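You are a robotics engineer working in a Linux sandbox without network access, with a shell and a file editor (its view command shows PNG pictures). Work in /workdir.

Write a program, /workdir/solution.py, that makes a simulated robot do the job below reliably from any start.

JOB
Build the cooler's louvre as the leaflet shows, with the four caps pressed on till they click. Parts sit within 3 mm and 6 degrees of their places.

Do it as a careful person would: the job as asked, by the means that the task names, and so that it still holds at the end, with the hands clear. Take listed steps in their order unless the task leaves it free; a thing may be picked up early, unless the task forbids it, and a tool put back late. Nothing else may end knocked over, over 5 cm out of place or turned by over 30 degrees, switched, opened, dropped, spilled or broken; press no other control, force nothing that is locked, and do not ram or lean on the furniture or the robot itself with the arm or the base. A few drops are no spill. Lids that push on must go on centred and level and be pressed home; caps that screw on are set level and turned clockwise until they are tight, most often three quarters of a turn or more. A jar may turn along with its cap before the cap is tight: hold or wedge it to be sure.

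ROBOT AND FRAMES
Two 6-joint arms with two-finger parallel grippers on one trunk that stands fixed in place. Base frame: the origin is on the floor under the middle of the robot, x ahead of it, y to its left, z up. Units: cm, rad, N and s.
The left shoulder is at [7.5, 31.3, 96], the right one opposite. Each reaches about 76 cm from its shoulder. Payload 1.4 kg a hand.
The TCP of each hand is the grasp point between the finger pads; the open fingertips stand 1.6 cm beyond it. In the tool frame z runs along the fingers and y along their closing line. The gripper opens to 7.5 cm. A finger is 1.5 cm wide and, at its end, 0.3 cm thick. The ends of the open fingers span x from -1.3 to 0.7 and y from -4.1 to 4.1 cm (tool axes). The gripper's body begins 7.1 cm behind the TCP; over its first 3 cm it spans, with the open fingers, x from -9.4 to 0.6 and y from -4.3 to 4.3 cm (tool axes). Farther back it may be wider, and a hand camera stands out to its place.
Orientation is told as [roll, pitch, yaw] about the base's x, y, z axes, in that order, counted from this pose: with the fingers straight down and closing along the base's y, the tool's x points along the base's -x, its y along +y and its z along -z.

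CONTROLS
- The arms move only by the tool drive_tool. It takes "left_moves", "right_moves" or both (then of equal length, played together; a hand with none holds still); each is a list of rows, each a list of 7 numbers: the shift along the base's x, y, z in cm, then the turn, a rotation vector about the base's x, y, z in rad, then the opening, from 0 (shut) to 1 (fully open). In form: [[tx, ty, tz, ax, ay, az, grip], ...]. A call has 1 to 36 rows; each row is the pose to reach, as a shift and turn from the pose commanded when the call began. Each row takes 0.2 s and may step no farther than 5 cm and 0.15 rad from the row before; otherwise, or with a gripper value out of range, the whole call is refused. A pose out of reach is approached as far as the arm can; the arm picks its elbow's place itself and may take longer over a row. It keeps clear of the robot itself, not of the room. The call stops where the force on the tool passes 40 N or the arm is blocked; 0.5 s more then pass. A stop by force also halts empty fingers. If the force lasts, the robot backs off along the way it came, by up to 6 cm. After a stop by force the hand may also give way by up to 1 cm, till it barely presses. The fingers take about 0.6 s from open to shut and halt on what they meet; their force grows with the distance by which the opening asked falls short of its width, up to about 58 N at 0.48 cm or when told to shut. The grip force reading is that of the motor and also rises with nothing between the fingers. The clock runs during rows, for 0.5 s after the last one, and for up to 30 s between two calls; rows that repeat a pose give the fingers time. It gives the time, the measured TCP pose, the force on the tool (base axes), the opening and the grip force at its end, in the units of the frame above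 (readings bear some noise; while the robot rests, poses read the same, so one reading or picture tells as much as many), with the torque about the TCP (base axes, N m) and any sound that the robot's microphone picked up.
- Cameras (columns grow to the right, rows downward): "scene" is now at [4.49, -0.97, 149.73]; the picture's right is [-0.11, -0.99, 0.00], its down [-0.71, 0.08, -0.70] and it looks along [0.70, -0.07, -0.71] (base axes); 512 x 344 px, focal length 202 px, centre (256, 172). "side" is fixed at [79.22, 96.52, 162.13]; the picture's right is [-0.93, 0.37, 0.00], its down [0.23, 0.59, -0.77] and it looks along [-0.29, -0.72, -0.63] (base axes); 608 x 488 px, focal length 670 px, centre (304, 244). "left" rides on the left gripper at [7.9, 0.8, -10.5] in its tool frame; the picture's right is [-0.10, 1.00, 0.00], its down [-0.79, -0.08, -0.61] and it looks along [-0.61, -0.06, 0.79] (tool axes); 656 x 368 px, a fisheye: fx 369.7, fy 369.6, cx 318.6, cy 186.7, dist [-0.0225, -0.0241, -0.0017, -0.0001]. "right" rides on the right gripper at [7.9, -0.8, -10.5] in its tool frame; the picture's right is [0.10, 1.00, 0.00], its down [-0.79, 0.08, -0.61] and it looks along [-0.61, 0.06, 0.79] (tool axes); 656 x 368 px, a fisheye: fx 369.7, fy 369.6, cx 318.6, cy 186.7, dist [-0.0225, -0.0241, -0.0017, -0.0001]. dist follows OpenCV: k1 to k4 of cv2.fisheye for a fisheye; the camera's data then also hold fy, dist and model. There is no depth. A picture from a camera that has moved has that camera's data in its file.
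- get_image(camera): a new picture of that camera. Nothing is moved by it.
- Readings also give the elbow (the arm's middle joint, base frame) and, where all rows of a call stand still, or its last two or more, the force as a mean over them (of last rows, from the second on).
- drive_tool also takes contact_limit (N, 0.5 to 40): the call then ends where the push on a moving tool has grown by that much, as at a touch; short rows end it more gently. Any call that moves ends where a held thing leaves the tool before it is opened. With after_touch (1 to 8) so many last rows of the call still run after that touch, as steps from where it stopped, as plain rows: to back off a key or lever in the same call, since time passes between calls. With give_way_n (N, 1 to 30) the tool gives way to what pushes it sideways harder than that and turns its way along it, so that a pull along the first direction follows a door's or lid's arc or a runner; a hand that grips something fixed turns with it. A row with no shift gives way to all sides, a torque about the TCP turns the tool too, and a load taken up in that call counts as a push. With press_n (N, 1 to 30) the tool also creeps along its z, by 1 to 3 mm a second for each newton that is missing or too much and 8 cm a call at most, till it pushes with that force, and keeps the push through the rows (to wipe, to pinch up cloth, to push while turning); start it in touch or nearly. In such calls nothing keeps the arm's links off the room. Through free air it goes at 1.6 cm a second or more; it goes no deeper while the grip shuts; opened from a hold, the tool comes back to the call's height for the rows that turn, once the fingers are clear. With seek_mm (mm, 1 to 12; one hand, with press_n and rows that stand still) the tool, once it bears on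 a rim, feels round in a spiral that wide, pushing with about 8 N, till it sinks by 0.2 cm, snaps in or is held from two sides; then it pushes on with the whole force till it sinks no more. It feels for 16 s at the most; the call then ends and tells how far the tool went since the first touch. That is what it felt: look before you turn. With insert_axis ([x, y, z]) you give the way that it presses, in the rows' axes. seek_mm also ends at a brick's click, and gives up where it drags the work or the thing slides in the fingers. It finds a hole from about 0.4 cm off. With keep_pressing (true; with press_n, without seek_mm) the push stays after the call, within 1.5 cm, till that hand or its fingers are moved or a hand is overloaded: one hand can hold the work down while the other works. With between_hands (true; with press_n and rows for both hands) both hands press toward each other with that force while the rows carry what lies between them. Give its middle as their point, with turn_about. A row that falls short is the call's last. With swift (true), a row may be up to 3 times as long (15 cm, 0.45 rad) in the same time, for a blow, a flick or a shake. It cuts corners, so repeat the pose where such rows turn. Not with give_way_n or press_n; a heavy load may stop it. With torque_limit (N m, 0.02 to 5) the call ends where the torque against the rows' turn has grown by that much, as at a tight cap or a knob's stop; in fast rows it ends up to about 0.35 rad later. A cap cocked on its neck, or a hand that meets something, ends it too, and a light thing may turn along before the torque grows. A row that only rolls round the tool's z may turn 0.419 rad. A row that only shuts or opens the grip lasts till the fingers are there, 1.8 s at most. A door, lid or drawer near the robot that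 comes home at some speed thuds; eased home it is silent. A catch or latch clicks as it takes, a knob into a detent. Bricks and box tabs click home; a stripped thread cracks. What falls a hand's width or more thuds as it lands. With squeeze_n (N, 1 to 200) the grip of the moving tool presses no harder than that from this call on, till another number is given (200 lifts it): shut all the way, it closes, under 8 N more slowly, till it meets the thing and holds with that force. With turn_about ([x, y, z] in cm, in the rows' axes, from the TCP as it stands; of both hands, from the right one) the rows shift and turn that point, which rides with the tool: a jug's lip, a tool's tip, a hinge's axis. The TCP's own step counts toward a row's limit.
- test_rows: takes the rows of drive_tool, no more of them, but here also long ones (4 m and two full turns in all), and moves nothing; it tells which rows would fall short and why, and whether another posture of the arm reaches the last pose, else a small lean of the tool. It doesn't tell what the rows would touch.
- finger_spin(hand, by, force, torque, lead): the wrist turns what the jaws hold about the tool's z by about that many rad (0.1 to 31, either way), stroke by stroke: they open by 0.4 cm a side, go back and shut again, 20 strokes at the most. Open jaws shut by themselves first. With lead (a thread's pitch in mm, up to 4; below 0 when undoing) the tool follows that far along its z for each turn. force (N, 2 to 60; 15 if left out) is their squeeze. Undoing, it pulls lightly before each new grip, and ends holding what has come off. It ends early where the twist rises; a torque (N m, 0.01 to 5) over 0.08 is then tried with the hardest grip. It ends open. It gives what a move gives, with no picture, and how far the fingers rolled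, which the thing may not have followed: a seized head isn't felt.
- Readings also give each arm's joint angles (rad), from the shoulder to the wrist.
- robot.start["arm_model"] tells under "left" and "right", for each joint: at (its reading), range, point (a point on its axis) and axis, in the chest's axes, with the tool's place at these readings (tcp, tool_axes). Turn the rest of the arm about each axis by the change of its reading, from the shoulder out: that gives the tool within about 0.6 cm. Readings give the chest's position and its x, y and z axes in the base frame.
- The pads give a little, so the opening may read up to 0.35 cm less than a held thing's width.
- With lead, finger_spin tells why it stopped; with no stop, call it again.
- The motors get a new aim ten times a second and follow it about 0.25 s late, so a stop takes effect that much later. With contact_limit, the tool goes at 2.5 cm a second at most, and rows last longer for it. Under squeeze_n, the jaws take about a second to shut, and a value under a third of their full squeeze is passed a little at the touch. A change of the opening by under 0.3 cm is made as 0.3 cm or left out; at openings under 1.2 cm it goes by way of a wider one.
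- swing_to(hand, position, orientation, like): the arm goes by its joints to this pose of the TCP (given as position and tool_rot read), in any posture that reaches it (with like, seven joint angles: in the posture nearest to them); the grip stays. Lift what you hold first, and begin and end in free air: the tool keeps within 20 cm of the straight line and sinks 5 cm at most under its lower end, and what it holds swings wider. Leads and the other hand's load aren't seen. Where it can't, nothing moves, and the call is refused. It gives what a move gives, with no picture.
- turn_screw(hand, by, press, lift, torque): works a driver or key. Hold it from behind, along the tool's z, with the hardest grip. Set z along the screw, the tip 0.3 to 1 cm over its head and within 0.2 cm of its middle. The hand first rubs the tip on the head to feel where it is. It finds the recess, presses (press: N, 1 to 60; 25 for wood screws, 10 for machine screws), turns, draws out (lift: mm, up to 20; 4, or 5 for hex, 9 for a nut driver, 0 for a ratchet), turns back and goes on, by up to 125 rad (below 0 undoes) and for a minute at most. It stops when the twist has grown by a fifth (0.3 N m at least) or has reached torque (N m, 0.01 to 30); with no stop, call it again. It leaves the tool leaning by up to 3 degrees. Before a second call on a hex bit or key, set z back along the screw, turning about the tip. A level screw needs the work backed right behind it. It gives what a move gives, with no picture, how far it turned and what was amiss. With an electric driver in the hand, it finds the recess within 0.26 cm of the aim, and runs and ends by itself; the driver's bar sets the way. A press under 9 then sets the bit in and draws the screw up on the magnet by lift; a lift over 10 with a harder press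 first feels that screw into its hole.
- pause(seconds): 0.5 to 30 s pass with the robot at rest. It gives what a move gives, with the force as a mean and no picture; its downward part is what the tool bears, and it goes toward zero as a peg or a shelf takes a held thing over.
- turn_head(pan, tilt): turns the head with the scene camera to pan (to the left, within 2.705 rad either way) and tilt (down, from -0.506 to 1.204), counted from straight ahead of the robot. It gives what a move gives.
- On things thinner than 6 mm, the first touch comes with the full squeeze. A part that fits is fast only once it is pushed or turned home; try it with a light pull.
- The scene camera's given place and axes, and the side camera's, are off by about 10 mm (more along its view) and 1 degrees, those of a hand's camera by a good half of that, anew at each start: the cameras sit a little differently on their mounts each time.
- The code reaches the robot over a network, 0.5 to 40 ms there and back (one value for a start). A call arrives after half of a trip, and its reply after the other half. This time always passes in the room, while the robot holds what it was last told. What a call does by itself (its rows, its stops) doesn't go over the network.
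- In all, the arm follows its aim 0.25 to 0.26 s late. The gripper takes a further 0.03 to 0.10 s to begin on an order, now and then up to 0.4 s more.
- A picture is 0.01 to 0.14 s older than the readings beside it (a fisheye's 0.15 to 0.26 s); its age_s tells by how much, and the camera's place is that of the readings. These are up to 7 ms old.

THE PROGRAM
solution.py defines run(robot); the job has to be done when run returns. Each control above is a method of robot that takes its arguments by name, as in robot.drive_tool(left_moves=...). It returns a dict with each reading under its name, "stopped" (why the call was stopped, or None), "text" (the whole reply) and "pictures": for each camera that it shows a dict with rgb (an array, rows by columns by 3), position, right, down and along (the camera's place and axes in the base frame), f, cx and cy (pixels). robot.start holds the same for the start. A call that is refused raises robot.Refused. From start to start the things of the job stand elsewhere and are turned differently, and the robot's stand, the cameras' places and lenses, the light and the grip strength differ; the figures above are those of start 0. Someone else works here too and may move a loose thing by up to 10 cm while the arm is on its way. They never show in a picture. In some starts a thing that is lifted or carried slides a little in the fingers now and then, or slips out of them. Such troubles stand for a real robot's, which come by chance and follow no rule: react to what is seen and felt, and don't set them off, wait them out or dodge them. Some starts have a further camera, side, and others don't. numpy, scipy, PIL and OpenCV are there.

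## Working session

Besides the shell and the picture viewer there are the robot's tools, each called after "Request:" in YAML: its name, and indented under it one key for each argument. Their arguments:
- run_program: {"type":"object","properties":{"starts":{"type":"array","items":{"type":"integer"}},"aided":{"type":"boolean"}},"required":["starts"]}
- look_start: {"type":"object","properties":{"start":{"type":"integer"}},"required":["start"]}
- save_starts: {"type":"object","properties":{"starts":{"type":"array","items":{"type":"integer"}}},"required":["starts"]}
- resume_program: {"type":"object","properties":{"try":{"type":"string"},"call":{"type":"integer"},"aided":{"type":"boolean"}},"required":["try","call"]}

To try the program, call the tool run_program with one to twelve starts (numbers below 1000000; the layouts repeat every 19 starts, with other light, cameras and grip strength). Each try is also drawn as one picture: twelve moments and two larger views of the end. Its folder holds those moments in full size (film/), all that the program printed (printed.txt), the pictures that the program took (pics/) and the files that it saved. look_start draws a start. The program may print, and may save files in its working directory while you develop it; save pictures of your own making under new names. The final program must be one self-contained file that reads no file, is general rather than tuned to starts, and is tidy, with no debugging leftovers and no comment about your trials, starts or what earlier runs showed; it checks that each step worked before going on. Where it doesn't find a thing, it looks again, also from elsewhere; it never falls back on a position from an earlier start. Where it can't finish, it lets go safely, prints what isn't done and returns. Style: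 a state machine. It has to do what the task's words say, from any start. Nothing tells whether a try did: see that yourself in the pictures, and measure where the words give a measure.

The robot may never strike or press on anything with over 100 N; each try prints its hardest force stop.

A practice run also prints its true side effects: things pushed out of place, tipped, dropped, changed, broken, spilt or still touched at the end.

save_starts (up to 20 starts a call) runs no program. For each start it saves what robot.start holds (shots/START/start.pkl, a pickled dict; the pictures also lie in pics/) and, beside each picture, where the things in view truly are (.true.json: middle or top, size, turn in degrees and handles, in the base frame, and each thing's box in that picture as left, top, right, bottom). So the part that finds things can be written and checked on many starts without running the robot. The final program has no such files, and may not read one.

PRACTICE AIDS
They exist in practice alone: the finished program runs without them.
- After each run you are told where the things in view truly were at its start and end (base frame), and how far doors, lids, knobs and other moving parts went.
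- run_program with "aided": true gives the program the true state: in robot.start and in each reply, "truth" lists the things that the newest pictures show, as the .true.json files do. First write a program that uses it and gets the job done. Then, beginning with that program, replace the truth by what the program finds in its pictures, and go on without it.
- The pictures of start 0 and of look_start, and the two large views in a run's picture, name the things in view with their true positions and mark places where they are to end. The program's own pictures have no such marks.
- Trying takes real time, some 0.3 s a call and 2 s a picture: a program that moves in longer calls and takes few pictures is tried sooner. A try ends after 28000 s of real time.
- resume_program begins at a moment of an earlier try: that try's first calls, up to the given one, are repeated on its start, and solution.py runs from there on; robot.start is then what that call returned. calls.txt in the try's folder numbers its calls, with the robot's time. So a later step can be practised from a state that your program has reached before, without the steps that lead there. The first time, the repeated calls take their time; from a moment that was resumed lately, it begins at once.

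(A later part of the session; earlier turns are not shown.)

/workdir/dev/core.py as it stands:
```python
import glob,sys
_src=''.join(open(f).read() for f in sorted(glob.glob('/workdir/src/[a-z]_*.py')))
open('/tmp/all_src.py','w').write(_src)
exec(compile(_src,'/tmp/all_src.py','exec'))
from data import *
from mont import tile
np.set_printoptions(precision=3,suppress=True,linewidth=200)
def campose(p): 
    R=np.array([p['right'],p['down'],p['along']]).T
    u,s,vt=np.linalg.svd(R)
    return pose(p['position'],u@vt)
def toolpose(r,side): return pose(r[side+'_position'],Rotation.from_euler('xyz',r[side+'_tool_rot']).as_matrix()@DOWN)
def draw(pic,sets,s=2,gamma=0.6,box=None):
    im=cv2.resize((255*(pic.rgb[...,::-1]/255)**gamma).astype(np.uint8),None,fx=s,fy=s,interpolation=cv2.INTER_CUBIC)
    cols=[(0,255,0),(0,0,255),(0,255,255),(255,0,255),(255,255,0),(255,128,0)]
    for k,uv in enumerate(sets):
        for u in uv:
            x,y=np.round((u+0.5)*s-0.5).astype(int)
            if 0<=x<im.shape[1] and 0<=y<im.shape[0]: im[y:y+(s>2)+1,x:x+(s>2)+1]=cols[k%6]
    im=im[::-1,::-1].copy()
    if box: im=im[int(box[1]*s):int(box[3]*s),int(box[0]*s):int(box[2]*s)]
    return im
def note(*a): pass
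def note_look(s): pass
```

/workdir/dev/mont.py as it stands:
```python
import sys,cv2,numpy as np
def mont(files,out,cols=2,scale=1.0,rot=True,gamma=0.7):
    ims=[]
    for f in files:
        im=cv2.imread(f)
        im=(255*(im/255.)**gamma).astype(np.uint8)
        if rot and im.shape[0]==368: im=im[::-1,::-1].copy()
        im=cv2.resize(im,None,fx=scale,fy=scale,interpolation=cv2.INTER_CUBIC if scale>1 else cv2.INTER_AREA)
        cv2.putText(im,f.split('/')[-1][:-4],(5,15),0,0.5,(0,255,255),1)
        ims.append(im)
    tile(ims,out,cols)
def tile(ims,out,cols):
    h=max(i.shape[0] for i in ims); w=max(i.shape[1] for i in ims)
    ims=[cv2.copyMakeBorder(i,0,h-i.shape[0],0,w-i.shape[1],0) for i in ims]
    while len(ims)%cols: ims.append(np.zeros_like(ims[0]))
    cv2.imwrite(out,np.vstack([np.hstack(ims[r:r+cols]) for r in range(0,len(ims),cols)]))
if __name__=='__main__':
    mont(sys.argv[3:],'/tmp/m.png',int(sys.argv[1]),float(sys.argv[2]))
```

```bash
cd /workdir && cat src/h_world.py src/i_find.py
```

```text
# ---------------------------------------------------------------- what is where

CAMERA_SIGMA = np.array([0.3, 0.3, 0.3, 0.012, 0.012, 0.012])
AT_REST = np.array([0.4, 0.4, 0.08, 0.006, 0.006, 0.02])
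IN_HAND = np.array([0.15, 0.15, 0.15, 0.03, 0.03, 0.03])
CAP_IN_HAND = np.array([0.15, 0.15, 0.15, 0.012, 0.012, 0.012])


class Thing:
    """T is its pose; while a hand holds it, grip is its pose in the tool's axes."""

    def __init__(self, kind, T, place=None):
        self.kind, self._T, self.place = kind, T, place
        self.hand = self.grip = None

    @property
    def T(self):
        return self.hand.T @ self.grip if self.hand else self._T

    @T.setter
    def T(self, T):
        if self.hand:
            self.grip = inv(self.hand.T) @ T
        self._T = T

    def held_by(self, hand):
        T = self.T
        if self.hand:
            self.hand.load = None
        self.hand = hand
        if hand:
            hand.load = self
        self.T = T


class Observation:
    """Fits the frame and the loose things (thing: sigma) to pictures that were taken together."""

    def __init__(self, world, views, loose, anchored=True, wide=1.0):
        self.world, self.views, self.loose = world, views, list(loose)
        self.shown = [t for t in world.things if t.kind.shape] + [t for t in loose if t not in world.things]
        self.poses = {thing: thing.T for thing in self.shown}
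        self.tools = {hand: hand.T for hand in world.hands}
        sigmas = [CAMERA_SIGMA * wide] * len(views) + [np.array(s, float) for s in loose.values()]
        if any(thing.kind is CAP for thing in loose):
            sigmas[len(views):] = [s * [1, 1, 1, 1, 1, 1e-3 if t.kind is CAP else 1] for t, s in loose.items()]
        self.sigma = np.concatenate(sigmas)
        x = np.zeros(len(self.sigma))
        self.anchors = set()
        for n in range(len(views) if anchored and world.frame else 0):
            x = self._anchor(x, n)
        for n, thing in enumerate(self.loose, len(views)):
            sigma = self._block(n)
            if not (self.anchors or thing.hand):
                sigma[6 * n:6 * n + 6] = np.hypot(sigmas[n], CAMERA_SIGMA * wide)
            x = home_in(lambda y: self.scene(y, {(v, thing) for v in views}), x, sigma)
        used = self.anchors | {(view, thing) for view in views for thing in loose}
        self.fit = Fit(lambda y: self.scene(y, used), self.sigma, x)
        for n, thing in enumerate(self.loose, len(views)):
            shift = self._lengthwise(thing) if len(views) > 1 and thing.kind is not CAP else 0
            if np.linalg.norm(shift) > 0.12:
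                x = self.fit.x.copy()
                x[6 * n:6 * n + 3] += shift
                self.sigma[6 * n:6 * n + 3] += 2 * np.abs(shift)
                self.fit = Fit(lambda y: self.scene(y, used), self.sigma, x)
        self.x = self.fit.x

    def _lengthwise(self, thing):
        """How far along its length a long thing lies from its fit, as told by its ends."""
        shifts = span(1.8, 0.04)
        score = sum(sight.ends_score(self.fit.sights, thing.kind.axis, shifts) for sight in self.sights_of(thing))
        plain = score.max() > 1.15 * score[len(shifts) // 2] + 6
        return plain * shifts[np.argmax(score)] * thing.kind.axis

    def sights_of(self, thing):
        return [sight for sight in self.fit.sights if sight.used and sight.key[1] is thing]

    def _block(self, n):
        return self.sigma * (np.arange(len(self.sigma)) // 6 == n)

    def _anchor(self, x, n):
        """Sets one camera by the frame, if enough of the frame shows."""
        used = {(self.views[n], self.world.frame)}
        sights = self.scene(x, used)
        if len(next(s for s in sights if s.used).outline(sights)[0]) < 90:
            return x
        for scale in (1, 3):
            found = home_in(lambda y: self.scene(y, used), x, self._block(n) * scale, 4000 * scale)
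            block = np.eye(len(x))[6 * n:6 * n + 6]
            rest = found - block.T @ block @ found
            fit = Fit(lambda y: self.scene(rest + y @ block, used), self.sigma[:6] * scale, block @ found, (5, 4, 3))
            if fit.quality > 0.42:
                self.anchors |= used
                return rest + fit.x @ block
        return x

    def tool(self, view, x=None):
        n = self.views.index(view)
        return view.tool @ nudge((self.x if x is None else x)[6 * n:6 * n + 6])

    def pose(self, thing, x=None):
        x = self.x if x is None else x
        T = self.poses[thing]
        for view in self.views:
            if thing.hand is view.hand:
                T = self.tool(view, x) @ thing.grip
        if thing in self.loose:
            n = len(self.views) + self.loose.index(thing)
            T = T @ nudge(x[6 * n:6 * n + 6])
        return T

    def scene(self, x, used):
        sights = []
        placed = {thing: self.pose(thing, x) for thing in self.shown}
        tools = {**self.tools, **{view.hand: self.tool(view, x) for view in self.views}}
        for view in self.views:
            back = inv(self.tool(view, x) @ view.hand.mount)
            for thing, T in placed.items():
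                colour = thing.kind.colour if thing.kind is not FRAME else None
                sights.append(Sight(view.picture, thing.kind.shape, back @ T, (view, thing) in used, 0.03, colour))
                sights[-1].key = view, thing
            sights += view.gripper()
            other = self.world.other(view.hand)
            if view.joints is view.hand.joints:
                sights += gripper_sights(view.picture, back @ tools[other], other.width)
                sights.append(Sight(view.picture, BODY_SHAPE, back @ tools[other], False, 0.2))
        return sights

    def seen(self, thing, views=None):
        """The share of a thing's visible edges that were found, and how many edge points are visible."""
        pick = [getattr(s, "key", None) in [(view, thing) for view in views or self.views] for s in self.fit.sights]
        count = self.fit.count[pick].sum()
        return self.fit.match[pick] @ self.fit.count[pick] / max(count, 1), count

    def colour(self, thing, halo=0.0):
        """How well the thing's inside shows its colour; with halo, a ring of that radius about its middle."""
        values = [[]]
        for sight in self.sights_of(thing):
            points = sight.shape.core
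            if halo:
                middle = points.mean(0)
                points = Shape.circle(middle, inv(sight.T)[:3, 3] - middle, halo, np.arange(24) * np.pi / 12)[0]
            points = points[sight.in_view(points, self.fit.sights)]
            if len(points):
                values.append(sight.picture.sample(sight.picture.likeness(thing.kind.colour), sight.pixels(points)))
        values = np.concatenate(values)
        return values.mean() if len(values) else 0.0

    def shows(self, thing):
        """Whether the thing is plainly there where it was fitted."""
        quality, points = self.seen(thing)
        contrast = self.colour(thing) - (2.5 * self.colour(thing, 1.8) if thing.kind is CAP else 0)
        return quality > 0.45 and points > 25 and contrast > 0.4

    def adopt(self, things=None):
        """Takes the fitted poses as the truth about the hands and these things."""
        found = {thing: self.pose(thing) for thing in (self.loose if things is None else things)}
        for n, view in enumerate(self.views):
            hand, T = view.hand, self.tool(view)
            if self.seen(self.world.frame, [view])[1] > 150 and self.seen(self.world.frame, [view])[0] > 0.45:
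                hand.model.learn(hand.side, view.joints, T, self.fit.covariance[6 * n:6 * n + 6, 6 * n:6 * n + 6])
            if view.joints is hand.joints:
                hand.residual = inv(hand.pose_at(hand.joints)) @ T
        for thing, T in found.items():
            thing.T = T


class World:
    def __init__(self, robot):
        model = ArmModel()
        self.hands = [Hand(robot, side, model) for side in ("left", "right")]
        self.things, self.frame, self.bench = [], None, None

    @property
    def table(self):
        return self.frame.T[2, 3] - BOARD

    def all(self, kind):
        return [thing for thing in self.things if thing.kind is kind]

    def other(self, hand):
        return self.hands[hand is self.hands[0]]

    def resting(self, kind, place, yaw):
        return level([place[0], place[1], self.table + kind.foot], yaw)


# ---------------------------------------------------------------- finding things on the table

CELL = 0.4
MAP_X, MAP_Y = np.arange(22, 88, CELL), np.arange(-80, 76, CELL)
ROUGH = np.array([0.8, 0.8, 0.25, 0.01, 0.01, 0.04])


def top_view(views, colour, height):
    """The pictures' likeness to a colour, laid on a level plane, and which cells they show."""
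    cells = grid(MAP_X, MAP_Y, [height]).reshape(len(MAP_X), len(MAP_Y), 3)
    total, weight = np.zeros((2,) + cells.shape[:2], np.float32)
    for view in views:
        seen = apply(inv(view.camera), cells)
        pixels = view.picture.project(seen)
        shown = (view.free(pixels) & (seen[..., 2] > 1)) * (30 / np.linalg.norm(seen, axis=-1)) ** 3
        total += shown * view.picture.sample(view.picture.likeness(colour), pixels)
        weight += shown
    return total / np.maximum(weight, 1e-6), np.float32(weight > 0.03)


def on_map(image, points):
    cells = np.round((points[..., :2] - [MAP_X[0], MAP_Y[0]]) / CELL).astype(int)
    i, j = np.moveaxis(np.clip(cells, 0, np.array(image.shape) - 1), -1, 0)
    return image[i, j]


def mean_under(image, kernel):
    return cv2.filter2D(image, -1, np.float32(kernel / np.abs(kernel).sum()), borderType=cv2.BORDER_CONSTANT)


def peaks(score, size, step, count, least):
    """The best places and turns by score(u, v), a map for a window whose cells lie at (u, v)."""
    steps, yaws = span(size, CELL), np.arange(0, np.pi, step)
    scores = [score(*(grid(steps, steps) @ turn(EZ * yaw)[:2, :2]).T.reshape(2, len(steps), -1)) for yaw in yaws]
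    best, which = np.max(scores, 0), np.argmax(scores, 0)
    tops = np.argwhere((best == ndimage.maximum_filter(best, 7)) & (best > least))
    return [(np.array([MAP_X[i], MAP_Y[j]]), yaws[which[i, j]]) for i, j in tops[np.argsort(-best[tuple(tops.T)])[:count]]]


def patches(views, colour, height, half, count, wall=99.0, rim=(1.0, 2.4), step=3 * DEG, within=1):
    """The likeliest places and turns of a rectangle (half sizes) that stands out from a rim around it."""
    likeness, shown = top_view(views, colour, height)

    def score(u, v):
        out = np.maximum(np.abs(u) - half[0], np.abs(v) - half[1])
        apart = np.maximum(out, -out - wall)
        inner, outer = (mean_under(likeness * shown, mask) * (1 + slack) / (mean_under(shown, mask) + slack)
                        for mask, slack in ((1.0 * (apart <= 0), 0.5), (1.0 * (apart > rim[0]) * (apart < rim[1]), 0.05)))
        return (inner - outer) * within

    return peaks(score, np.hypot(*half) + rim[1], step, count, 0.15)


class Bench:
    """Maps of the table top: how far each cell lies within its edge, and how high the leaflet stands there."""

    def __init__(self, world, views):
        def largest(mask):
            labels = ndimage.label(mask)[0]
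            return labels == np.argmax(np.bincount(labels.ravel(), minlength=2)[1:]) + 1

        def rounded(mask, operation, size):
            disc = cv2.getStructuringElement(cv2.MORPH_ELLIPSE, (int(size / CELL) | 1,) * 2)
            return cv2.morphologyEx(np.uint8(mask), operation, disc) > 0

        wood, white = (np.prod(top_view(views, colour, world.table), 0) for colour in ("wood", "white"))
        cells = grid(MAP_X, MAP_Y, [world.table]).reshape(len(MAP_X), len(MAP_Y), 3)
        along, across, _ = np.moveaxis(apply(inv(world.frame.T), cells), -1, 0)
        behind = (across * np.sign(world.frame.T[0, 1]) > 10) & (np.abs(along) < 45)
        card = largest(rounded(rounded(white > 0.5, cv2.MORPH_CLOSE, 3) & behind, cv2.MORPH_OPEN, 5))
        card = rounded(card, cv2.MORPH_CLOSE, 15)
        self.leaflet = (ndimage.distance_transform_edt(~card) - ndimage.distance_transform_edt(card)) * CELL
        jig = (np.abs(along) < 16) & (np.abs(across) < 11)
        top = rounded(rounded(wood > 0.4, cv2.MORPH_OPEN, 1.5) | jig | card, cv2.MORPH_CLOSE, 7)
        self.inside = ndimage.distance_transform_edt(largest(ndimage.binary_fill_holes(top))) * CELL

    def off_leaflet(self, points, table):
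        """About the distance of points from the leaflet, which leans away from its foot."""
        return on_map(self.leaflet, points) + 0.3 * (points[..., 2] - table)


def best_views(world, views, kind, T, count):
    """The views that show most of a thing there, and largest."""
    def worth(view):
        seen = apply(inv(view.camera) @ T, kind.skin)
        free = view.free(view.picture.project(seen)) & (seen[:, 2] > 1)
        for thing in world.things:
            if thing.kind.shape and thing.kind is not kind and free.any():
                free[free] = ~Sight(view.picture, thing.kind.shape, inv(view.camera) @ thing.T).hides(seen[free])
        return free.mean() ** 2 / np.linalg.norm(seen.mean(0))

    worths = np.array([worth(view) for view in views])
    return [views[n] for n in np.argsort(-worths)[:count] if worths[n] > 0.3 * worths.max()]


def match(view, kind, members, guess, sigma, tries):
    """Fits a rigid group of things of one kind to a picture; gives the fit and the group's pose."""
    hidden = view.gripper()

    def scene(x):
        T = inv(view.camera) @ guess @ nudge(x)
        return [Sight(view.picture, kind.shape, T @ member) for member in members] + hidden

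    fit = Fit(scene, 2 * sigma, home_in(scene, np.zeros(6), sigma, tries), reaches=(8, 6, 5, 4, 3, 2, 2, 1.5))
    return fit, guess @ nudge(fit.x)


def find_frame(world, views):
    """Looks for the frame in one hand's pictures, and sets that arm's model by it."""
    height = world.table if world.frame else TABLE_GUESS
    sigma = np.array([1.2, 1.2, 1.0, 0.04, 0.04, 0.04])
    for place, yaw in patches(views, "grey", height + 2.5, (13.4, 8.6), 6, wall=2.6, rim=(1.2, 3.0)):
        guess = level([*place, height + BOARD], yaw)
        for view in best_views(world, views, FRAME, guess, 2):
            fit, T = match(view, FRAME, [np.eye(4)], guess, sigma, 20000)
            if fit.count[0] < 300 or fit.quality < 0.58:
                continue
            if world.frame is None:
                world.frame = Thing(FRAME, level(T[:3, 3], wrap(yaw_of(T) + np.pi / 2, np.pi) - np.pi / 2))
                world.things.append(world.frame)
            if T[:3, 0] @ world.frame.T[:3, 0] < 0:
                T = T @ HALF_TURN
            view.hand.model.learn(view.hand.side, view.joints, world.frame.T @ inv(T) @ view.tool, np.zeros((6, 6)))
            return True
    return False


def anchor(world, views):
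    """Sets each picture's place by the frame where it shows, else by the arm's model."""
    for view in views:
        view.tool = view.hand.pose_at(view.joints)
        seen = Observation(world, [view], {})
        seen.adopt()
        view.tool = seen.tool(view)


def find_vanes(world, views, slots):
    """The pose of the stand, which holds vanes at those of its slots; None if it is not seen."""
    members = [pose([SLOTS[k], 0, 0]) for k in slots]
    middle, half = SLOTS[slots].mean(), np.ptp(SLOTS[slots]) / 2 + 1.4
    white = np.prod(top_view(views, "cream", world.table + 3.2), 0)

    def stripes(u, v):
        window = (np.abs(u) < half) * (np.abs(v) < 6.6)
        waves = (mean_under(white, window * f(2 * np.pi * u / 2.8)) for f in (np.cos, np.sin))
        return np.hypot(*waves) * (world.bench.leaflet > 3)

    def fitted(view, guess, scale):
        fit, T = match(view, VANE, members, guess, scale * np.array([1.0, 0.8, 0.25, 0.01, 0.01, 0.05]), int(3000 * scale))
        return fit.match.sum() / len(slots) * (fit.count.sum() > 80 * len(slots)), T

    for place, yaw in peaks(stripes, np.hypot(half, 6.6), 3 * DEG, 5, 0.02):
        guess = world.resting(VANE, place, yaw) @ pose([-middle, 0, 0])
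        for view in best_views(world, views, STAND, guess, 2):
            quality, T = fitted(view, guess, 1.0)
            while quality > 0.35:
                beside = max((fitted(view, T @ pose([s * 2.8, 0, 0]), 0.15) for s in SIDES), key=lambda found: found[0])
                if beside[0] <= quality:
                    break
                quality, T = beside
            if quality > 0.55:
                return world.resting(STAND, T[:3, 3], yaw_of(T))
    return None


def find_loose(world, views, kind, count, near=None):
    """Up to count things of a kind that stand on the table and are not yet known, the nearest to `near` first."""
    within = (world.bench.inside > 0.8) & (world.bench.leaflet > -0.5)
    if kind is CAP:
        places = [p for view in views for p in patches([view], "black", world.table + 0.8, (0.7, 0.7), 12, step=4, within=within)]
    else:
        places = patches(views, kind.colour, world.table + kind.foot + 1.0, (kind.hull[-1, 0], 0.9), count + 4, within=within)
    found, tried = {}, []
    for place, yaw in places:
        thing = Thing(kind, world.resting(kind, place, yaw))
        if any(np.linalg.norm(place - p) < 0.8 for p in tried) or not plausible(world, thing, list(found)):
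            continue
        tried.append(place)
        chosen = best_views(world, views, kind, thing.T, 3 if kind is CAP else 2)
        if len(chosen) < (2 if kind is CAP else 1):
            continue
        seen = Observation(world, chosen, {thing: ROUGH}, anchored=False, wide=0.4)
        T = seen.pose(thing)
        thing.T = world.resting(kind, T[:3, 3], yaw_of(T))
        if seen.shows(thing) and plausible(world, thing, list(found)):
            found[thing] = seen.seen(thing)[0]
            thing.note = (round(found[thing], 2), len(chosen), round(seen.colour(thing), 2), round(seen.colour(thing, 1.8), 2))  #D
    return sorted(found, key=lambda t: -found[t] if near is None else np.linalg.norm(t.T[:2, 3] - near[:2]))[:count]


def plausible(world, thing, others):
    """Whether a thing would be within the arms' range and in nothing else."""
    middle = thing.kind.hull.mean(0)
    if min(np.linalg.norm(thing.T[:2, 3] - base[:2]) for base in BASES.values()) > 80:
        return False
    spine = apply(thing.T, middle * np.array([[1, 1, 1], [1, 1, 1.8]]))
    return all(other.kind.distance(apply(inv(other.T), spine)).min() > 0.45
               for other in world.things + others if other.kind is not REST)
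```

```bash
cd /workdir && cat src/j_plan.py; cat dev/rec.py dev/off.py dev/zoom.py dev/keep.sh
```

```text
# ---------------------------------------------------------------- keeping clear

def finger_points():
    depths = np.r_[np.arange(1.6, -2.6, -0.5), -3.5, -4.7, -6.0]
    backs, thicks = (np.interp(-depths, -FINGER[:, 0], FINGER[:, k]) for k in (1, 2))
    return np.vstack([grid(np.linspace(back, FRONT, int((FRONT - back) / 0.7) + 2), [0, thick], [z])
                      for z, back, thick in zip(depths, backs, thicks)])


FINGER_POINTS = finger_points()
BODY_BALLS = np.vstack([grid(np.linspace(-8.6, -0.2, 5), np.linspace(-3.5, 3.5, 5), [-7.9, -9.4], [1.0]),
                        grid([-9.3, 0.5], [-4.2, 4.2], [-7.2], [0.2]), grid([-4.4], [0], [-12, -15, -18], [4.0]),
                        [(2.0, 0, -12.5, 1.5), (4.8, 0.4, -12.5, 1.5), (8.4, 0.8, -12.6, 1.85), (7.9, 0.8, -10.6, 1.0)]])
FAR = 4.0                               # distances beyond this are all alike


def hand_balls(hand, width, loaded=False):
    """Balls (middle and radius, in the tool's axes) that make up a hand, and its load."""
    points = [(FINGER_POINTS + EY * width / 2) * [1, s, 1] for s in SIDES]
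    if loaded and hand.load:
        points.append(apply(hand.load.grip, hand.load.kind.skin))
    body = BODY_BALLS * [1, 1 if hand.side == "left" else -1, 1, 1]
    return np.vstack([body, np.pad(np.vstack(points), ((0, 0), (0, 1)))])


def clearance(world, tools, balls, skip=()):
    """For each pose of the tool, the least distance from its balls to the table and what stands on it."""
    points, radii = apply(tools, balls[:, :3]), balls[:, 3]
    apart = np.minimum(points[..., 2] - world.table, world.bench.off_leaflet(points, world.table))
    for thing in world.things:
        if not thing.hand and thing not in skip:
            local, hull = apply(inv(thing.T), points), thing.kind.hull
            near = np.maximum(hull[0] - local, local - hull[-1]).max(-1) - radii < FAR
            if near.any():
                apart[near] = np.minimum(apart[near], thing.kind.distance(local[near]))
    return np.minimum((apart - radii).min(-1), FAR)


def arm_balls(hand, joints, width):
    """Middles and radii of balls along a whole arm, for each row of joints."""
    balls = hand_balls(hand, width, True)
    balls = np.vstack([balls[:len(BODY_BALLS)], balls[len(BODY_BALLS)::5]])
    bones = hand.model.bones(hand.side, joints)
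    along = np.concatenate([np.linspace(bones[:, k], bones[:, k + 1], n, axis=1) for k, n in enumerate((5, 7, 3))], 1)
    return np.concatenate([along, apply(hand.pose_at(joints), balls[:, :3])], 1), np.r_[np.full(15, 4.5), balls[:, 3]]


def arms_apart(hand, joints, width, other, other_joints):
    """For each row of joints, the distance to the other arm in any of its postures."""
    points, radii = arm_balls(hand, joints, width)
    others, other_radii = arm_balls(other, np.atleast_2d(other_joints), other.width)
    gaps = cdist(points.reshape(-1, 3), others.reshape(-1, 3)) - np.tile(other_radii, len(others))
    return (gaps.min(1).reshape(len(joints), -1) - radii).min(1)


def route(world, hand, T, width):
    """Joint stations by which a hand gets to T with the most room, and by how much that room falls short."""
    def raised(T, rise, back):
        inward = unit((BASES[hand.side] - T[:3, 3]) * [1, 1, 0])
        return np.clip(hand.joints_for(shifted(T, rise * EZ + back * inward))[0], LOWEST + [0, 0, 0.3, 0.1, 0.1, 0.1], HIGHEST - 0.1)

    other, balls = world.other(hand), hand_balls(hand, width, True)
    start, goal = hand.T, hand.joints_for(T)[0]
    detours = [[]] + [[raised(end, rise, back) for end in ends]
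                      for rise, back in ((4, 0), (8, 1), (13, 3), (8, 10), (16, 12)) for ends in ([T], [start], [start, T])]
    best = -np.inf, []
    for via in detours:
        stations = np.array([hand.joints, *via, goal])
        joints = np.vstack([np.linspace(a, b, int(np.abs(b - a) @ [22, 22, 14, 9, 9, 6]) + 2) for a, b in zip(stations, stations[1:])])
        tools = hand.pose_at(joints)
        room = np.minimum(clearance(world, tools, balls), arms_apart(hand, joints, width, other, other.joints) - 3.5)
        wanted = [room[k] - 0.3 + 0.25 * np.linalg.norm(tools[:, :3, 3] - tools[k, :3, 3], axis=1) for k in (0, -1)]
        spare = (room - np.minimum(np.minimum(*wanted), 2.5)).min()
        if spare > best[0] + 0.05:
            best = spare, via
        if spare >= 0:
            break
    return best[1], -best[0]


# ---------------------------------------------------------------- grips

class Grip:
    """A way to hold a thing: T is the tool's pose in its axes, with the fingers' lowest point at `tip`.

    width: the width held; opening: the opening on the way there; release: how high over its seat it is let go."""

    def __init__(self, tip, yaw, lean, tilt, width, opening, cost, release=0.0):
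        rot = about(1, -tilt * DEG) @ DOWN
        ends = np.array([(FRONT, 0, 1.6), (-0.6, 0, 1.6), (-1.3, 0, 1.3)]) @ rot.T
        place = [-(rot @ [tilt / 85, 0, 1.6])[0], 0, -ends[:, 2].min()]
        self.T = pose(tip, about(2, yaw * DEG) @ about(0, lean * DEG)) @ pose(place, rot)
        self.width, self.opening, self.cost, self.release, self.lean = width, opening, cost, release, lean


def turns(count):
    return np.array([level((0, 0, 0), 2 * np.pi * k / count) for k in range(count)])


def leaning_cap_grip(lean, tilt):
    """For a cap at the end of the arm's reach: one fingertip low on its wall, the other finger over its rim."""
    sin, cos = np.sin(abs(lean) * DEG), np.cos(lean * DEG)
    opening = 1.9 * cos + 1.3 * sin + 0.3
    tip = (0, -np.sign(lean) * (1.1 - opening / 2 * cos), 0.3 + opening / 2 * sin)
    return Grip(tip, 0, lean, tilt, 1.6, opening, 3 + (lean / 10) ** 2)


class Handling:
    """How a kind of thing is held and set in.

    alike: the turns that leave it the same; above: how high over a grip the fingertips are free of it;
    entry: how high over its seat it is lined up; drop: how far it comes straight down to there;
    marks: its points that have to meet the seat, within the tolerance."""

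    def __init__(self, grips, alike, above, entry, drop, marks, tolerance):
        self.grips, self.alike, self.above, self.entry, self.drop = grips, alike, above, entry, drop
        self.marks, self.tolerance = np.array(marks, float), tolerance


HANDLING = {
    VANE: Handling([Grip((0, -back, 1.5), 90, 0, tilt, 0.3, 2.0, abs(tilt - 25) / 25 + abs(back - 2.6) / 2)
                    for back in (2.6, 3.6) for tilt in range(5, 51, 5)],
                   turns(2), 2.6, 2.7, 1.5, [(0, s * 6.6, 0) for s in SIDES], 0.06),
    LINK_BAR: Handling([Grip((0, 0.2, 2.8), 90, 0, tilt, 1.9, 3.6, abs(tilt - 25) / 25) for tilt in range(5, 51, 5)],
                       turns(2), 2.4, 1.1, 2.6, [(s * 9.8, 0, 0) for s in SIDES], 0.04),
    STRIP: Handling([Grip((x, 0, 0.25), 0, 0, tilt, 1.4, 3.0, abs(tilt) / 40 + abs(x) / 4, 0.5)
                     for x in span(5.6, 1.4) for tilt in range(-30, 31, 10)] +
                    [Grip((x, np.sign(lean) * 0.32, 0.05), 0, lean, tilt, 1.72, 2.8, 1 + abs(tilt) / 40 + abs(x) / 4, 1.1)
                     for x in span(5.6, 1.4) for lean in (35, -35) for tilt in range(-30, 31, 10)],
                    turns(2), 2.0, 2.5, 1.0, [(s * POST, 0, 0) for s in SIDES], 0.04),
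    CAP: Handling([Grip((0, 0, 0.45 + tilt / 250), 0, 0, tilt, 1.6, 3.2, abs(tilt - 20) / 25, 0.6)
                   for tilt in (*range(0, 50, 5), 48, 51, 54)] +
                  [leaning_cap_grip(s * lean, tilt) for s in SIDES for lean in (10, 20, 30) for tilt in range(42, 60, 2)],
                  turns(72), 1.8, 1.5, 1.0, [(0, 0, 0)], 0.035)}


class Place:
    """Where a thing can be set down: one of the frame's seats, or a spot to leave it for a while."""

    def __init__(self, kind, T, seat=False):
        self.kind, self.T, self.seat = kind, T, seat


def stances(world, hand, kind, T, grips, skip, putting=None):
    """For each grip of a thing at T, to be taken or put there: the cost (inf where it can't be had) and its best turn."""
    alike = HANDLING[kind].alike
    costs = np.full((len(grips), len(alike)), np.inf)
    for grip, cost in zip(grips, costs):
        seating = putting is not None and putting.seat
        if kind is CAP and grip.lean and seating:
            continue
        tools = shifted(T @ alike @ grip.T, seating * grip.release * EZ)
        joints, room = hand.joints_for(tools)
        room = np.minimum(room, hand.joints_for(shifted(tools, 5 * EZ))[1] + 0.3)
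        reaching = 2 * ramp(room, 3.0, 0.4) ** 2 + 4 * ramp(room, 0.7, 0.15) + 0.3 * (joints[:, 4:] ** 2).sum(1)
        able = np.nonzero(room > 0.15)[0]
        able = able[::len(able) // 20 + 1]
        if len(able):
            balls = hand_balls(hand, grip.opening if putting is None else grip.width + 0.9)
            free = np.minimum(*(clearance(world, shifted(tools[able], rise * EZ), balls, skip) for rise in (0, 1.5)))
            cost[able] = np.where(free > 0.1, reaching[able] + 2 * ramp(free, 1.0, 0.1) ** 2, np.inf)
    return costs.min(1), alike[costs.argmin(1)]


class Move:
    """A hand takes a thing, turned by `taken` to suit the arm, with a grip, and carries it to a place."""

    def __init__(self, cost, hand, thing, grip, taken, place):
        self.cost, self.hand, self.thing, self.grip, self.taken, self.place = cost, hand, thing, grip, taken, place


class Planner:
    """Finds the cheapest way to bring one of some things to a place, at once or by way of a spot."""

    def __init__(self, world, shunned):
        self.world, self.shunned, self.known = world, shunned, {}

    def stances(self, hand, what, putting=False):
        """`what` is a thing or a place."""
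        key = hand, what, putting
            grips = HANDLING[what.kind].grips
            self.known[key] = stances(self.world, hand, what.kind, what.T, grips, [what], what if putting else None)

    def direct(self, thing, place):
        grips, moves = HANDLING[thing.kind].grips, []
        for hand in self.world.hands:
            taking, taken = self.stances(hand, thing)
            if np.isfinite(taking).any():
                costs = taking + self.stances(hand, place, True)[0]
                costs += [grip.cost + 1.5 * self.shunned.count((hand, grip)) for grip in grips]
                n = np.argmin(costs)
                moves.append(Move(costs[n], hand, thing, grips[n], taken[n], place))
        return cheapest(moves)

    def by_way_of(self, things, spots, place):
        """The first of two moves."""
        moves = []
        for spot in spots:
            first = cheapest([self.direct(thing, spot) for thing in things])
            second = first and self.direct(spot, place)
            if second:
                first.cost += second.cost + 2
                moves.append(first)
        return cheapest(moves)


def cheapest(moves):
    return min((move for move in moves if move and np.isfinite(move.cost)), key=lambda move: move.cost, default=None)


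def table_spots(world, kind, most=14):
    """Free places on the table between the arms, the roomiest first and well apart."""
    rooms = {}
    for x, y, yaw in grid(np.arange(32, 62, 1.5), span(36, 2), [0] if kind is CAP else np.arange(4) * np.pi / 4):
        T = world.resting(kind, (x, y), yaw)
        points = apply(T, kind.skin)
        room = min(on_map(world.bench.inside, points).min(), on_map(world.bench.leaflet, points).min(),
                   *(t.kind.distance(apply(inv(t.T), points)).min() for t in world.things if not t.hand))
        if room > 2.0:
            rooms[Place(kind, T)] = min(room, 5.0) - abs(y) / 15 - abs(x - 44) / 15
    spots = []
    for spot in sorted(rooms, key=rooms.get, reverse=True):
        if len(spots) < most and all(np.linalg.norm(step_of(inv(spot.T) @ s.T) * [1, 1, 1, 6, 6, 6]) > 3.5 for s in spots):
            spots.append(spot)
    return spots


# ---------------------------------------------------------------- where to watch from

WATCH_TURNS = np.array([about(2, yaw * DEG) @ about(1, -tilt * DEG) @ about(2, roll * DEG) @ DOWN
                        for yaw, tilt, roll in grid(span(120, 15), np.arange(-20, 71, 10), span(90, 30))])
WATCH_BEARING = unit(np.array([-0.42, 0.0, 1.0]))       # in the tool's axes, between the picture's edge and the fingers


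def sharpness(lines, axis, ends):
    """What cameras tell of a thing's place, by their lines of sight: much across its axis, less (ends) along it."""
    across = unit(np.cross(lines, axis))
    along = np.cross(unit(lines), across)
    outer = across[..., None] * across[..., None, :] + ends * along[..., None] * along[..., None, :]
    return outer / (lines ** 2).sum(-1)[..., None, None]


def watching_pose(world, hand, kind, T, worker=None, work=None):
    """A pose from which a hand's camera sees a thing at T well: across the worker's line of sight,
    and clear of the worker, whose tool will be at the poses `work`."""
    points, other = apply(T, kind.sight_points), world.other(hand)
    middle = points.mean(0)
    busy = worker.joints_for(work)[0] if worker else other.joints
    tools = np.vstack([poses(middle - WATCH_TURNS @ (hand.mount[:3, 3] + distance * WATCH_BEARING), WATCH_TURNS)
                       for distance in (21, 25, 30, 36, 45)] + [hand.T[None]])
    joints, room = hand.joints_for(tools)
    eyes = apply(tools, hand.mount[None, :3, 3])[:, 0]
    worth = ramp(unit(eyes - middle)[:, 2], 0.15, 0.4) * np.exp(-0.1 * (joints[:, 4:] ** 2).sum(1)) * (room > 1.0)
    hiding = [(thing.kind.shape, thing.T) for thing in world.things if thing.kind is FRAME]
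    if worker:
        axis = T[:3, :3] @ kind.axis
        told = sharpness(middle - eyes, axis, 0.4) + sharpness(middle - apply(work[0], worker.mount[:3, 3]), axis, 0.04)
        worth /= np.sqrt(np.diagonal(np.linalg.inv(told + 1e-7 * np.eye(3)), axis1=1, axis2=2) @ [1, 1, 0.3])
        hiding += [(shape, work[0] @ pose(EY * s * worker.width / 2)) for s, shape in zip(SIDES, FINGER_SHAPES)]
        hiding += [(CARRIAGE_SHAPE, work[0]), (BODY_SHAPE, work[0])]
    else:
        worth /= np.linalg.norm(middle - eyes, axis=1)
    worth[-1] *= 1.15
    best, found, balls = 0.0, None, hand_balls(hand, FULL)
    for n in np.argsort(-worth)[:900]:
        if worth[n] <= best:
            break
        seen = apply(inv(tools[n] @ hand.mount), points)
        free = hand.first_view.free(hand.first_view.picture.project(seen)) & (seen[:, 2] > 1)
        for shape, place in hiding:
            free &= ~shape.hides(apply(inv(place), eyes[n]), apply(inv(place), points), 0.0)
        if worth[n] * free.mean() ** 1.5 > best and clearance(world, tools[n:n + 1], balls)[0] > 3 \
                and arms_apart(hand, joints[n:n + 1], FULL, other, busy)[0] > 8:
            best, found = worth[n] * free.mean() ** 1.5, tools[n]
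    return found


# ======== development harness
import pickle as _pk, time as _time, traceback as _tb, os as _os
np.set_printoptions(precision=2, suppress=True, linewidth=200)
_LOG = []; _NOTES = []; _SNAPS = {}
def note(*a):
    _NOTES.append(f'[{len(_LOG)-1}] '+' '.join(f'{x:.2f}' if isinstance(x,(float,np.floating)) else str(x) for x in a))
def note_look(seen):
    F=seen.world.frame; W=seen.world
    _SNAPS[len(_LOG)-1]=dict(hands=[dict(mount=h.mount,residual=h.residual,joints=h.joints,width=h.width,lag=h.lag) for h in W.hands],model=W.hands[0].model.x.copy(),
        things=[(t.kind.name,t._T,t.hand and t.hand.side,t.grip,t in W.things) for t in seen.shown+[t for t in W.things if t not in seen.shown]],
        loose=[(seen.shown.index(t),seen.sigma.reshape(-1,6)[len(seen.views)+k]) for k,t in enumerate(seen.loose)],views=[v.hand.side for v in seen.views],x=seen.x)
    note('  look',*[f"{v.hand.side[0]}:F{seen.seen(F,[v])[0]:.2f}/{seen.seen(F,[v])[1]}"+''.join(f" t{seen.seen(t,[v])[0]:.2f}/{seen.seen(t,[v])[1]}" for t in seen.loose) for v in seen.views],*[f'c{seen.colour(t):.2f}' for t in seen.loose],'x',seen.x.reshape(-1,6)[:,:3].ravel())
    ims=[]
    for v in seen.views:
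        im=cv2.resize((255*(v.picture.rgb[...,::-1]/255)**.7).astype(np.uint8),None,fx=2,fy=2,interpolation=cv2.INTER_CUBIC)
        for x in seen.fit.sights:
            if x.used and x.picture is v.picture:
                for u in x.pixels(x.outline(seen.fit.sights,900)[0]):
                    a,b=np.round(u*2+.5).astype(int); im[b:b+1,a:a+2]=(0,255,0) if x.key[1] is F else (0,0,255)
        ims.append(im[::-1,::-1])
    cv2.imwrite(f'look{len(_LOG)-1:04d}.jpg',np.vstack(ims),[cv2.IMWRITE_JPEG_QUALITY,85])
def _strip(r): return {k: (v if k != 'pictures' else {c: {a: b for a, b in p.items() if a != 'rgb'} for c, p in v.items()}) for k, v in r.items()}
class _Rec:
    def __init__(s, robot):
        s._r, s.start, s.Refused = robot, robot.start, robot.Refused
        _LOG.append(('start', {}, _strip(robot.start)))
    def __getattr__(s, name):
        def f(**kw):
            try: r = getattr(s._r, name)(**kw)
            except s.Refused as e:
                _LOG.append((name, kw, {'refused': str(e)})); raise
            _LOG.append((name, kw, _strip(r)))
            for k in r:
                if 'sound' in k and r[k]: note('SOUND',r[k])
            return r
        return f
_run = run
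def run(robot):
    t0=_time.process_time()
    try: _run(_Rec(robot))
    except Exception: print(_tb.format_exc()[-700:]); note(_tb.format_exc())
    finally:
        note('cpu',_time.process_time()-t0)
        _pk.dump(_LOG, open('log.pkl', 'wb')); _pk.dump(_SNAPS, open('snaps.pkl', 'wb')); open('notes.txt','w').write('\n'.join(_NOTES)+'\n')
"""offline stand-ins"""
from core import *
class FakeRobot:
    def __init__(s,start): s.start=start
def survey_world(s):
    st=pickle.load(open(f'/workdir/shots/{s}/start.pkl','rb')); W=World(FakeRobot(st)); H=dict(zip(('left','right'),W.hands)); views=[]
    for d in load(survey(s)):
        h=H[d['side']]; h.take(d['read']); views.append(View(h,d['pic']))
    for h in W.hands: h.take(st)
    return W,views
def show(obs,s=1.5,**k):
    ims=[]
    for v in obs.views:
        ims.append(draw(v.picture,[x.pixels(x.outline(obs.fit.sights,1500)[0]) for x in obs.fit.sights if x.used and x.picture is v.picture],s=s,**k))
    return ims
def run_world(run,upto=None):
    L=calls(run); W=World(FakeRobot(L[0][2])); H=dict(zip(('left','right'),W.hands)); views=[]
    for name,kw,r in L[1:upto]:
        if name=='drive_tool':
            for side,h in H.items():
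                if side+'_moves' in kw: h.take(r)
        if name=='get_image': views.append(View(H[kw['camera']],r['pictures'][kw['camera']]))
    for h in W.hands: h.take(L[0][2])
    return W,views
def ready(s):
    import os
    f=f'/tmp/r{s}.pkl'
    if os.path.exists(f): return pickle.load(open(f,'rb'))
    if s>18: W,V=run_world(f'../runs/009_start{s}'); V=V[:4]+V[8:12]
    else: W,V=survey_world(s)
    for h in W.hands: h.calibrate([h.first_view]+[v for v in V if v.hand is h][:2])
    for h in W.hands:
        vs=[v for v in V if v.hand is h]
        for v in vs: v.tool=h.pose_at(v.joints)
        find_frame(W,vs)
    anchor(W,V); anchor(W,V)
    tr=truth(s%19); t=tr['louvre frame'][0]; G=level([*t['centre'][:2],t['foot_top_z'][0]],t['yaw']*DEG)
    if G[:3,0]@W.frame.T[:3,0]<0: G=G@HALF_TURN
    G=G@inv(W.frame.T)
    for v in V: v.picture._responses={}; v.picture._likeness={}
    for h in W.hands: h.first_view=None; h.robot=None; h.reply=None
    W.frame.kind=None; pickle.dump((W,V,G,tr),open(f,'wb'))
    return W,V,G,tr
def get(s):
    W,V,G,tr=ready(s); W.frame.kind=FRAME; return W,V,G,tr
_CALLS={}
def snapshot(run,n):
    """the world, views and loose things at a look of a run"""
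    run=f'/workdir/runs/{run}'
    if run not in _CALLS: _CALLS[run]=calls(run),pickle.load(open(run+'/snaps.pkl','rb'))
    L,S=_CALLS[run]; s=S[n]; W=World(FakeRobot(L[0][2])); H=dict(zip(('left','right'),W.hands)); W.hands[0].model.x=s['model'].copy()
    for h,d in zip(W.hands,s['hands']): h.__dict__.update(d)
    K={k.name:k for k in (FRAME,VANE,LINK_BAR,STRIP,CAP,STAND,REST)}; T=[]
    for name,P,side,grip,known in s['things']:
        t=Thing(K[name],P); t.hand=H.get(side); t.grip=grip; T.append(t)
        if t.hand: t.hand.load=t
        if known: W.things.append(t)
    W.frame=W.all(FRAME)[0]
    V=[View(H[side],L[n-len(s['views'])+1+k][2]['pictures'][side]) for k,side in enumerate(s['views'])]
    return W,V,{T[i]:sg for i,sg in s['loose']}
def looks(run): return sorted(pickle.load(open(f'/workdir/runs/{run}/snaps.pkl','rb')))
from off import *
def zoom(seen,pts,half=22,s=7):
    ims=[]
    for v in seen.views:
        for P in pts:
            c=v.picture.project(apply(inv(seen.tool(v)@v.hand.mount),P))
            if not v.picture.inside(c,0): continue
            x0,y0=np.round(c).astype(int)-half
            raw=cv2.copyMakeBorder((255*(v.picture.rgb[...,::-1]/255)**.7).astype(np.uint8),99,99,99,99,0)[y0+99:y0+99+2*half,x0+99:x0+99+2*half]
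            a=cv2.resize(raw,None,fx=s,fy=s,interpolation=cv2.INTER_CUBIC); b=a.copy()
            for x in seen.fit.sights:
                if x.used and x.picture is v.picture:
                    for u in x.pixels(x.outline(seen.fit.sights,5000)[0]):
                        i,j=np.round((u-[x0,y0]+.5)*s-.5).astype(int)
                        if 0<=i<len(a) and 0<=j<len(a): b[j:j+2,i:i+2]=(0,255,0) if x.key[1] is seen.world.frame else (0,0,255)
            ims.append(np.vstack([a[::-1,::-1],b[::-1,::-1]]))
    return ims
if __name__=='__main__':
    ims=[]
    for n in sys.argv[2:]:
        W,V,loose=snapshot(sys.argv[1],int(n)); t=list(loose)[0]; seen=Observation(W,V,loose); T=seen.pose(t)
        print(n,step_of(inv(W.frame.T)@T))
        pts={STRIP:[(-12.2,0,0),(12.2,0,0)],VANE:[(0,-6.6,1),(0,6.6,1)],LINK_BAR:[(-9.8,0,0),(9.8,0,0)],CAP:[(0,0,0)]}[t.kind]
        ims+=zoom(seen,apply(T,pts))
    tile(ims,'/tmp/m.png',4)
#!/bin/bash
# keeps the solution beside the newest runs
n=$(ls /workdir/runs | grep -o '^[0-9]*' | sort | tail -1); cp /workdir/solution.py /workdir/runs/sol_$n.py; echo $n
```

```bash
cd /workdir && cat dev/core.py dev/data.py dev/t14.py dev/t24.py; ls pics | head; ls shots/3 shots/3/pics; ls runs; df -h . | tail -1; du -sh runs
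```

```text
import glob,sys
_src=''.join(open(f).read() for f in sorted(glob.glob('/workdir/src/[a-z]_*.py')))
open('/tmp/all_src.py','w').write(_src)
exec(compile(_src,'/tmp/all_src.py','exec'))
from data import *
from mont import tile
np.set_printoptions(precision=3,suppress=True,linewidth=200)
def campose(p): 
    R=np.array([p['right'],p['down'],p['along']]).T
    u,s,vt=np.linalg.svd(R)
    return pose(p['position'],u@vt)
def toolpose(r,side): return pose(r[side+'_position'],Rotation.from_euler('xyz',r[side+'_tool_rot']).as_matrix()@DOWN)
def draw(pic,sets,s=2,gamma=0.6,box=None):
    im=cv2.resize((255*(pic.rgb[...,::-1]/255)**gamma).astype(np.uint8),None,fx=s,fy=s,interpolation=cv2.INTER_CUBIC)
    cols=[(0,255,0),(0,0,255),(0,255,255),(255,0,255),(255,255,0),(255,128,0)]
    for k,uv in enumerate(sets):
        for u in uv:
            x,y=np.round((u+0.5)*s-0.5).astype(int)
            if 0<=x<im.shape[1] and 0<=y<im.shape[0]: im[y:y+(s>2)+1,x:x+(s>2)+1]=cols[k%6]
    im=im[::-1,::-1].copy()
    if box: im=im[int(box[1]*s):int(box[3]*s),int(box[0]*s):int(box[2]*s)]
    return im
def note(*a): pass
def note_look(s): pass
import pickle,glob,json,cv2,numpy as np
def load(run):
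    L=[e for e in pickle.load(open(f'{run}/log.pkl','rb')) if e[0]=='pic']
    F=[f for f in sorted(glob.glob(f'{run}/pics/*.png')) if not f.split('/')[-1].startswith('000')]
    out=[]
    for e,f in zip(L,F):
        p=dict(e[5]['pictures'][e[1]]); p['rgb']=cv2.imread(f)[...,::-1].copy()
        out.append(dict(side=e[1],pic=p,read=e[6],truth=e[5].get('truth'),file=f,cmd=(e[2],e[3],e[4])))
    return out
def survey(s): return glob.glob(f'/workdir/runs/00[56]_start{s}')[0]
def truth(s):
    th={}
    for f in sorted(glob.glob(f'/workdir/shots/{s}/pics/*.true.json')):
        for t in json.load(open(f))['things']: th[(t['name'],tuple(t['centre']))]=t
    for e in pickle.load(open(f'{survey(s)}/log.pkl','rb')):
        for t in e[5].get('truth') or []: th[(t['name'],tuple(t['centre']))]=t
    names={}
    for (n,c),t in th.items(): names.setdefault(n,[]).append(t)
    return names
def calls(run):
    """[(name, args, reply)], pictures filled in"""
    L=pickle.load(open(f'{run}/log.pkl','rb'))
    F=[f for f in sorted(glob.glob(f'{run}/pics/*.png')) if not f.split('/')[-1].startswith('000')]
    k=0
    for name,kw,r in L:
        for c,p in r.get('pictures',{}).items():
            f=f'{run}/pics/000_{c}.png' if name=='start' else F[k]
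            k+=name!='start'
            p['rgb']=cv2.imread(f)[...,::-1].copy(); p['file']=f
    return L
from off import *
import time
def truth_world(s):
    W,V,G,tr=get(s); W.bench=Bench(W,V); B=inv(G)
    for h in W.hands: h.first_view=[v for v in V if v.hand is h][0]; h.residual=np.eye(4)
    def P(t): return B@level([*t['centre'][:2],t['foot_top_z'][0]],t['yaw']*DEG)
    for kind,name in((VANE,'vane'),(STRIP,'keeper strip'),(LINK_BAR,'link bar'),(CAP,'press cap'),(REST,'strip rest')):
        W.things+=[Thing(kind,P(t)) for t in tr.get(name,[])]
    v=W.all(VANE); W.things.append(Thing(STAND,W.resting(STAND,np.mean([x.T[:3,3] for x in v],0),yaw_of(v[0].T))))
    return W
if __name__=='__main__':
  for a in sys.argv[1:]:
    s=int(a); W=truth_world(s); F=W.frame.T; t0=time.time()
    def d(m): return '  -  ' if m is None else f'{m.hand.side[0]}{m.cost:4.1f}'
    v=W.all(VANE); v.sort(key=lambda x:x.T[1,3])
    print(s,'vane',*[d(best_move(W,v[0],v[0].T,F@pose([x,0,.75]))) for x in SLOTS[[0,2,4,7]]],'|',d(best_move(W,v[-1],v[-1].T,F@pose([SLOTS[0],0,.75]))),
      'link',*[d(best_move(W,l,l.T,F@pose([0,0,1.75]))) for l in W.all(LINK_BAR)],
      'strip',*[d(best_move(W,l,l.T,F@pose([0,y,3.9]),1.0)) for l in W.all(STRIP) for y in (-RAIL,RAIL)],
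      'cap',*[''.join((lambda m:'-' if m is None else m.hand.side[0])(best_move(W,l,l.T,F@pose([x,y,4.9]))) for x in (-POST,POST) for y in (-RAIL,RAIL)) for l in W.all(CAP)],round(time.time()-t0),flush=True)
"""dry planning through the whole job"""
from t14 import *
for a in sys.argv[1:]:
    s=int(a); W=truth_world(s); t0=time.time(); J=Job.__new__(Job); J.world=W; J.shunned=[]; J.seats=seats(W); out=[]
    for k in range(30):
        if J.choose()!=J.take: break
        m=J.move; m.thing.T=m.place.T; m.thing.place=m.place
        out.append(f"{m.thing.kind.name[0]}{m.hand.side[0].upper()}{m.cost:.1f}"+(f"/{m.grip.lean}" if m.grip.lean else '')+('' if m.place.seat else f"→{m.place.T[0,3]:.0f},{m.place.T[1,3]:.0f}"))
    print(s,*out,'LEFT',len(J.empty_seats()),round(time.time()-t0),flush=True)
shots/3:
pics
start.pkl

shots/3/pics:
000_left.json
000_left.png
000_left.true.json
000_right.json
000_right.png
000_right.true.json
000_scene.json
000_scene.png
000_scene.true.json
000_side.json
000_side.png
000_side.true.json
002_start3
003_start3
004_start3
005_start0
005_start1
005_start2
005_start3
005_start4
005_start5
005_start6
005_start7
005_start8
005_start9
006_start10
006_start11
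006_start12
006_start13
006_start14
006_start15
006_start16
006_start17
006_start18
007_start0
008_start0
009_start23
009_start24
009_start26
009_start29
009_start36
010_start0
010_start12
010_start4
011_start0
011_start12
011_start4
012_start0
012_start4
013_start12
013_start3
013_start4
014_start3
014_start4
015_start46
015_start47
015_start50
015_start52
/dev/vda        252G  1.7G   80G   3% /
177M	runs
```

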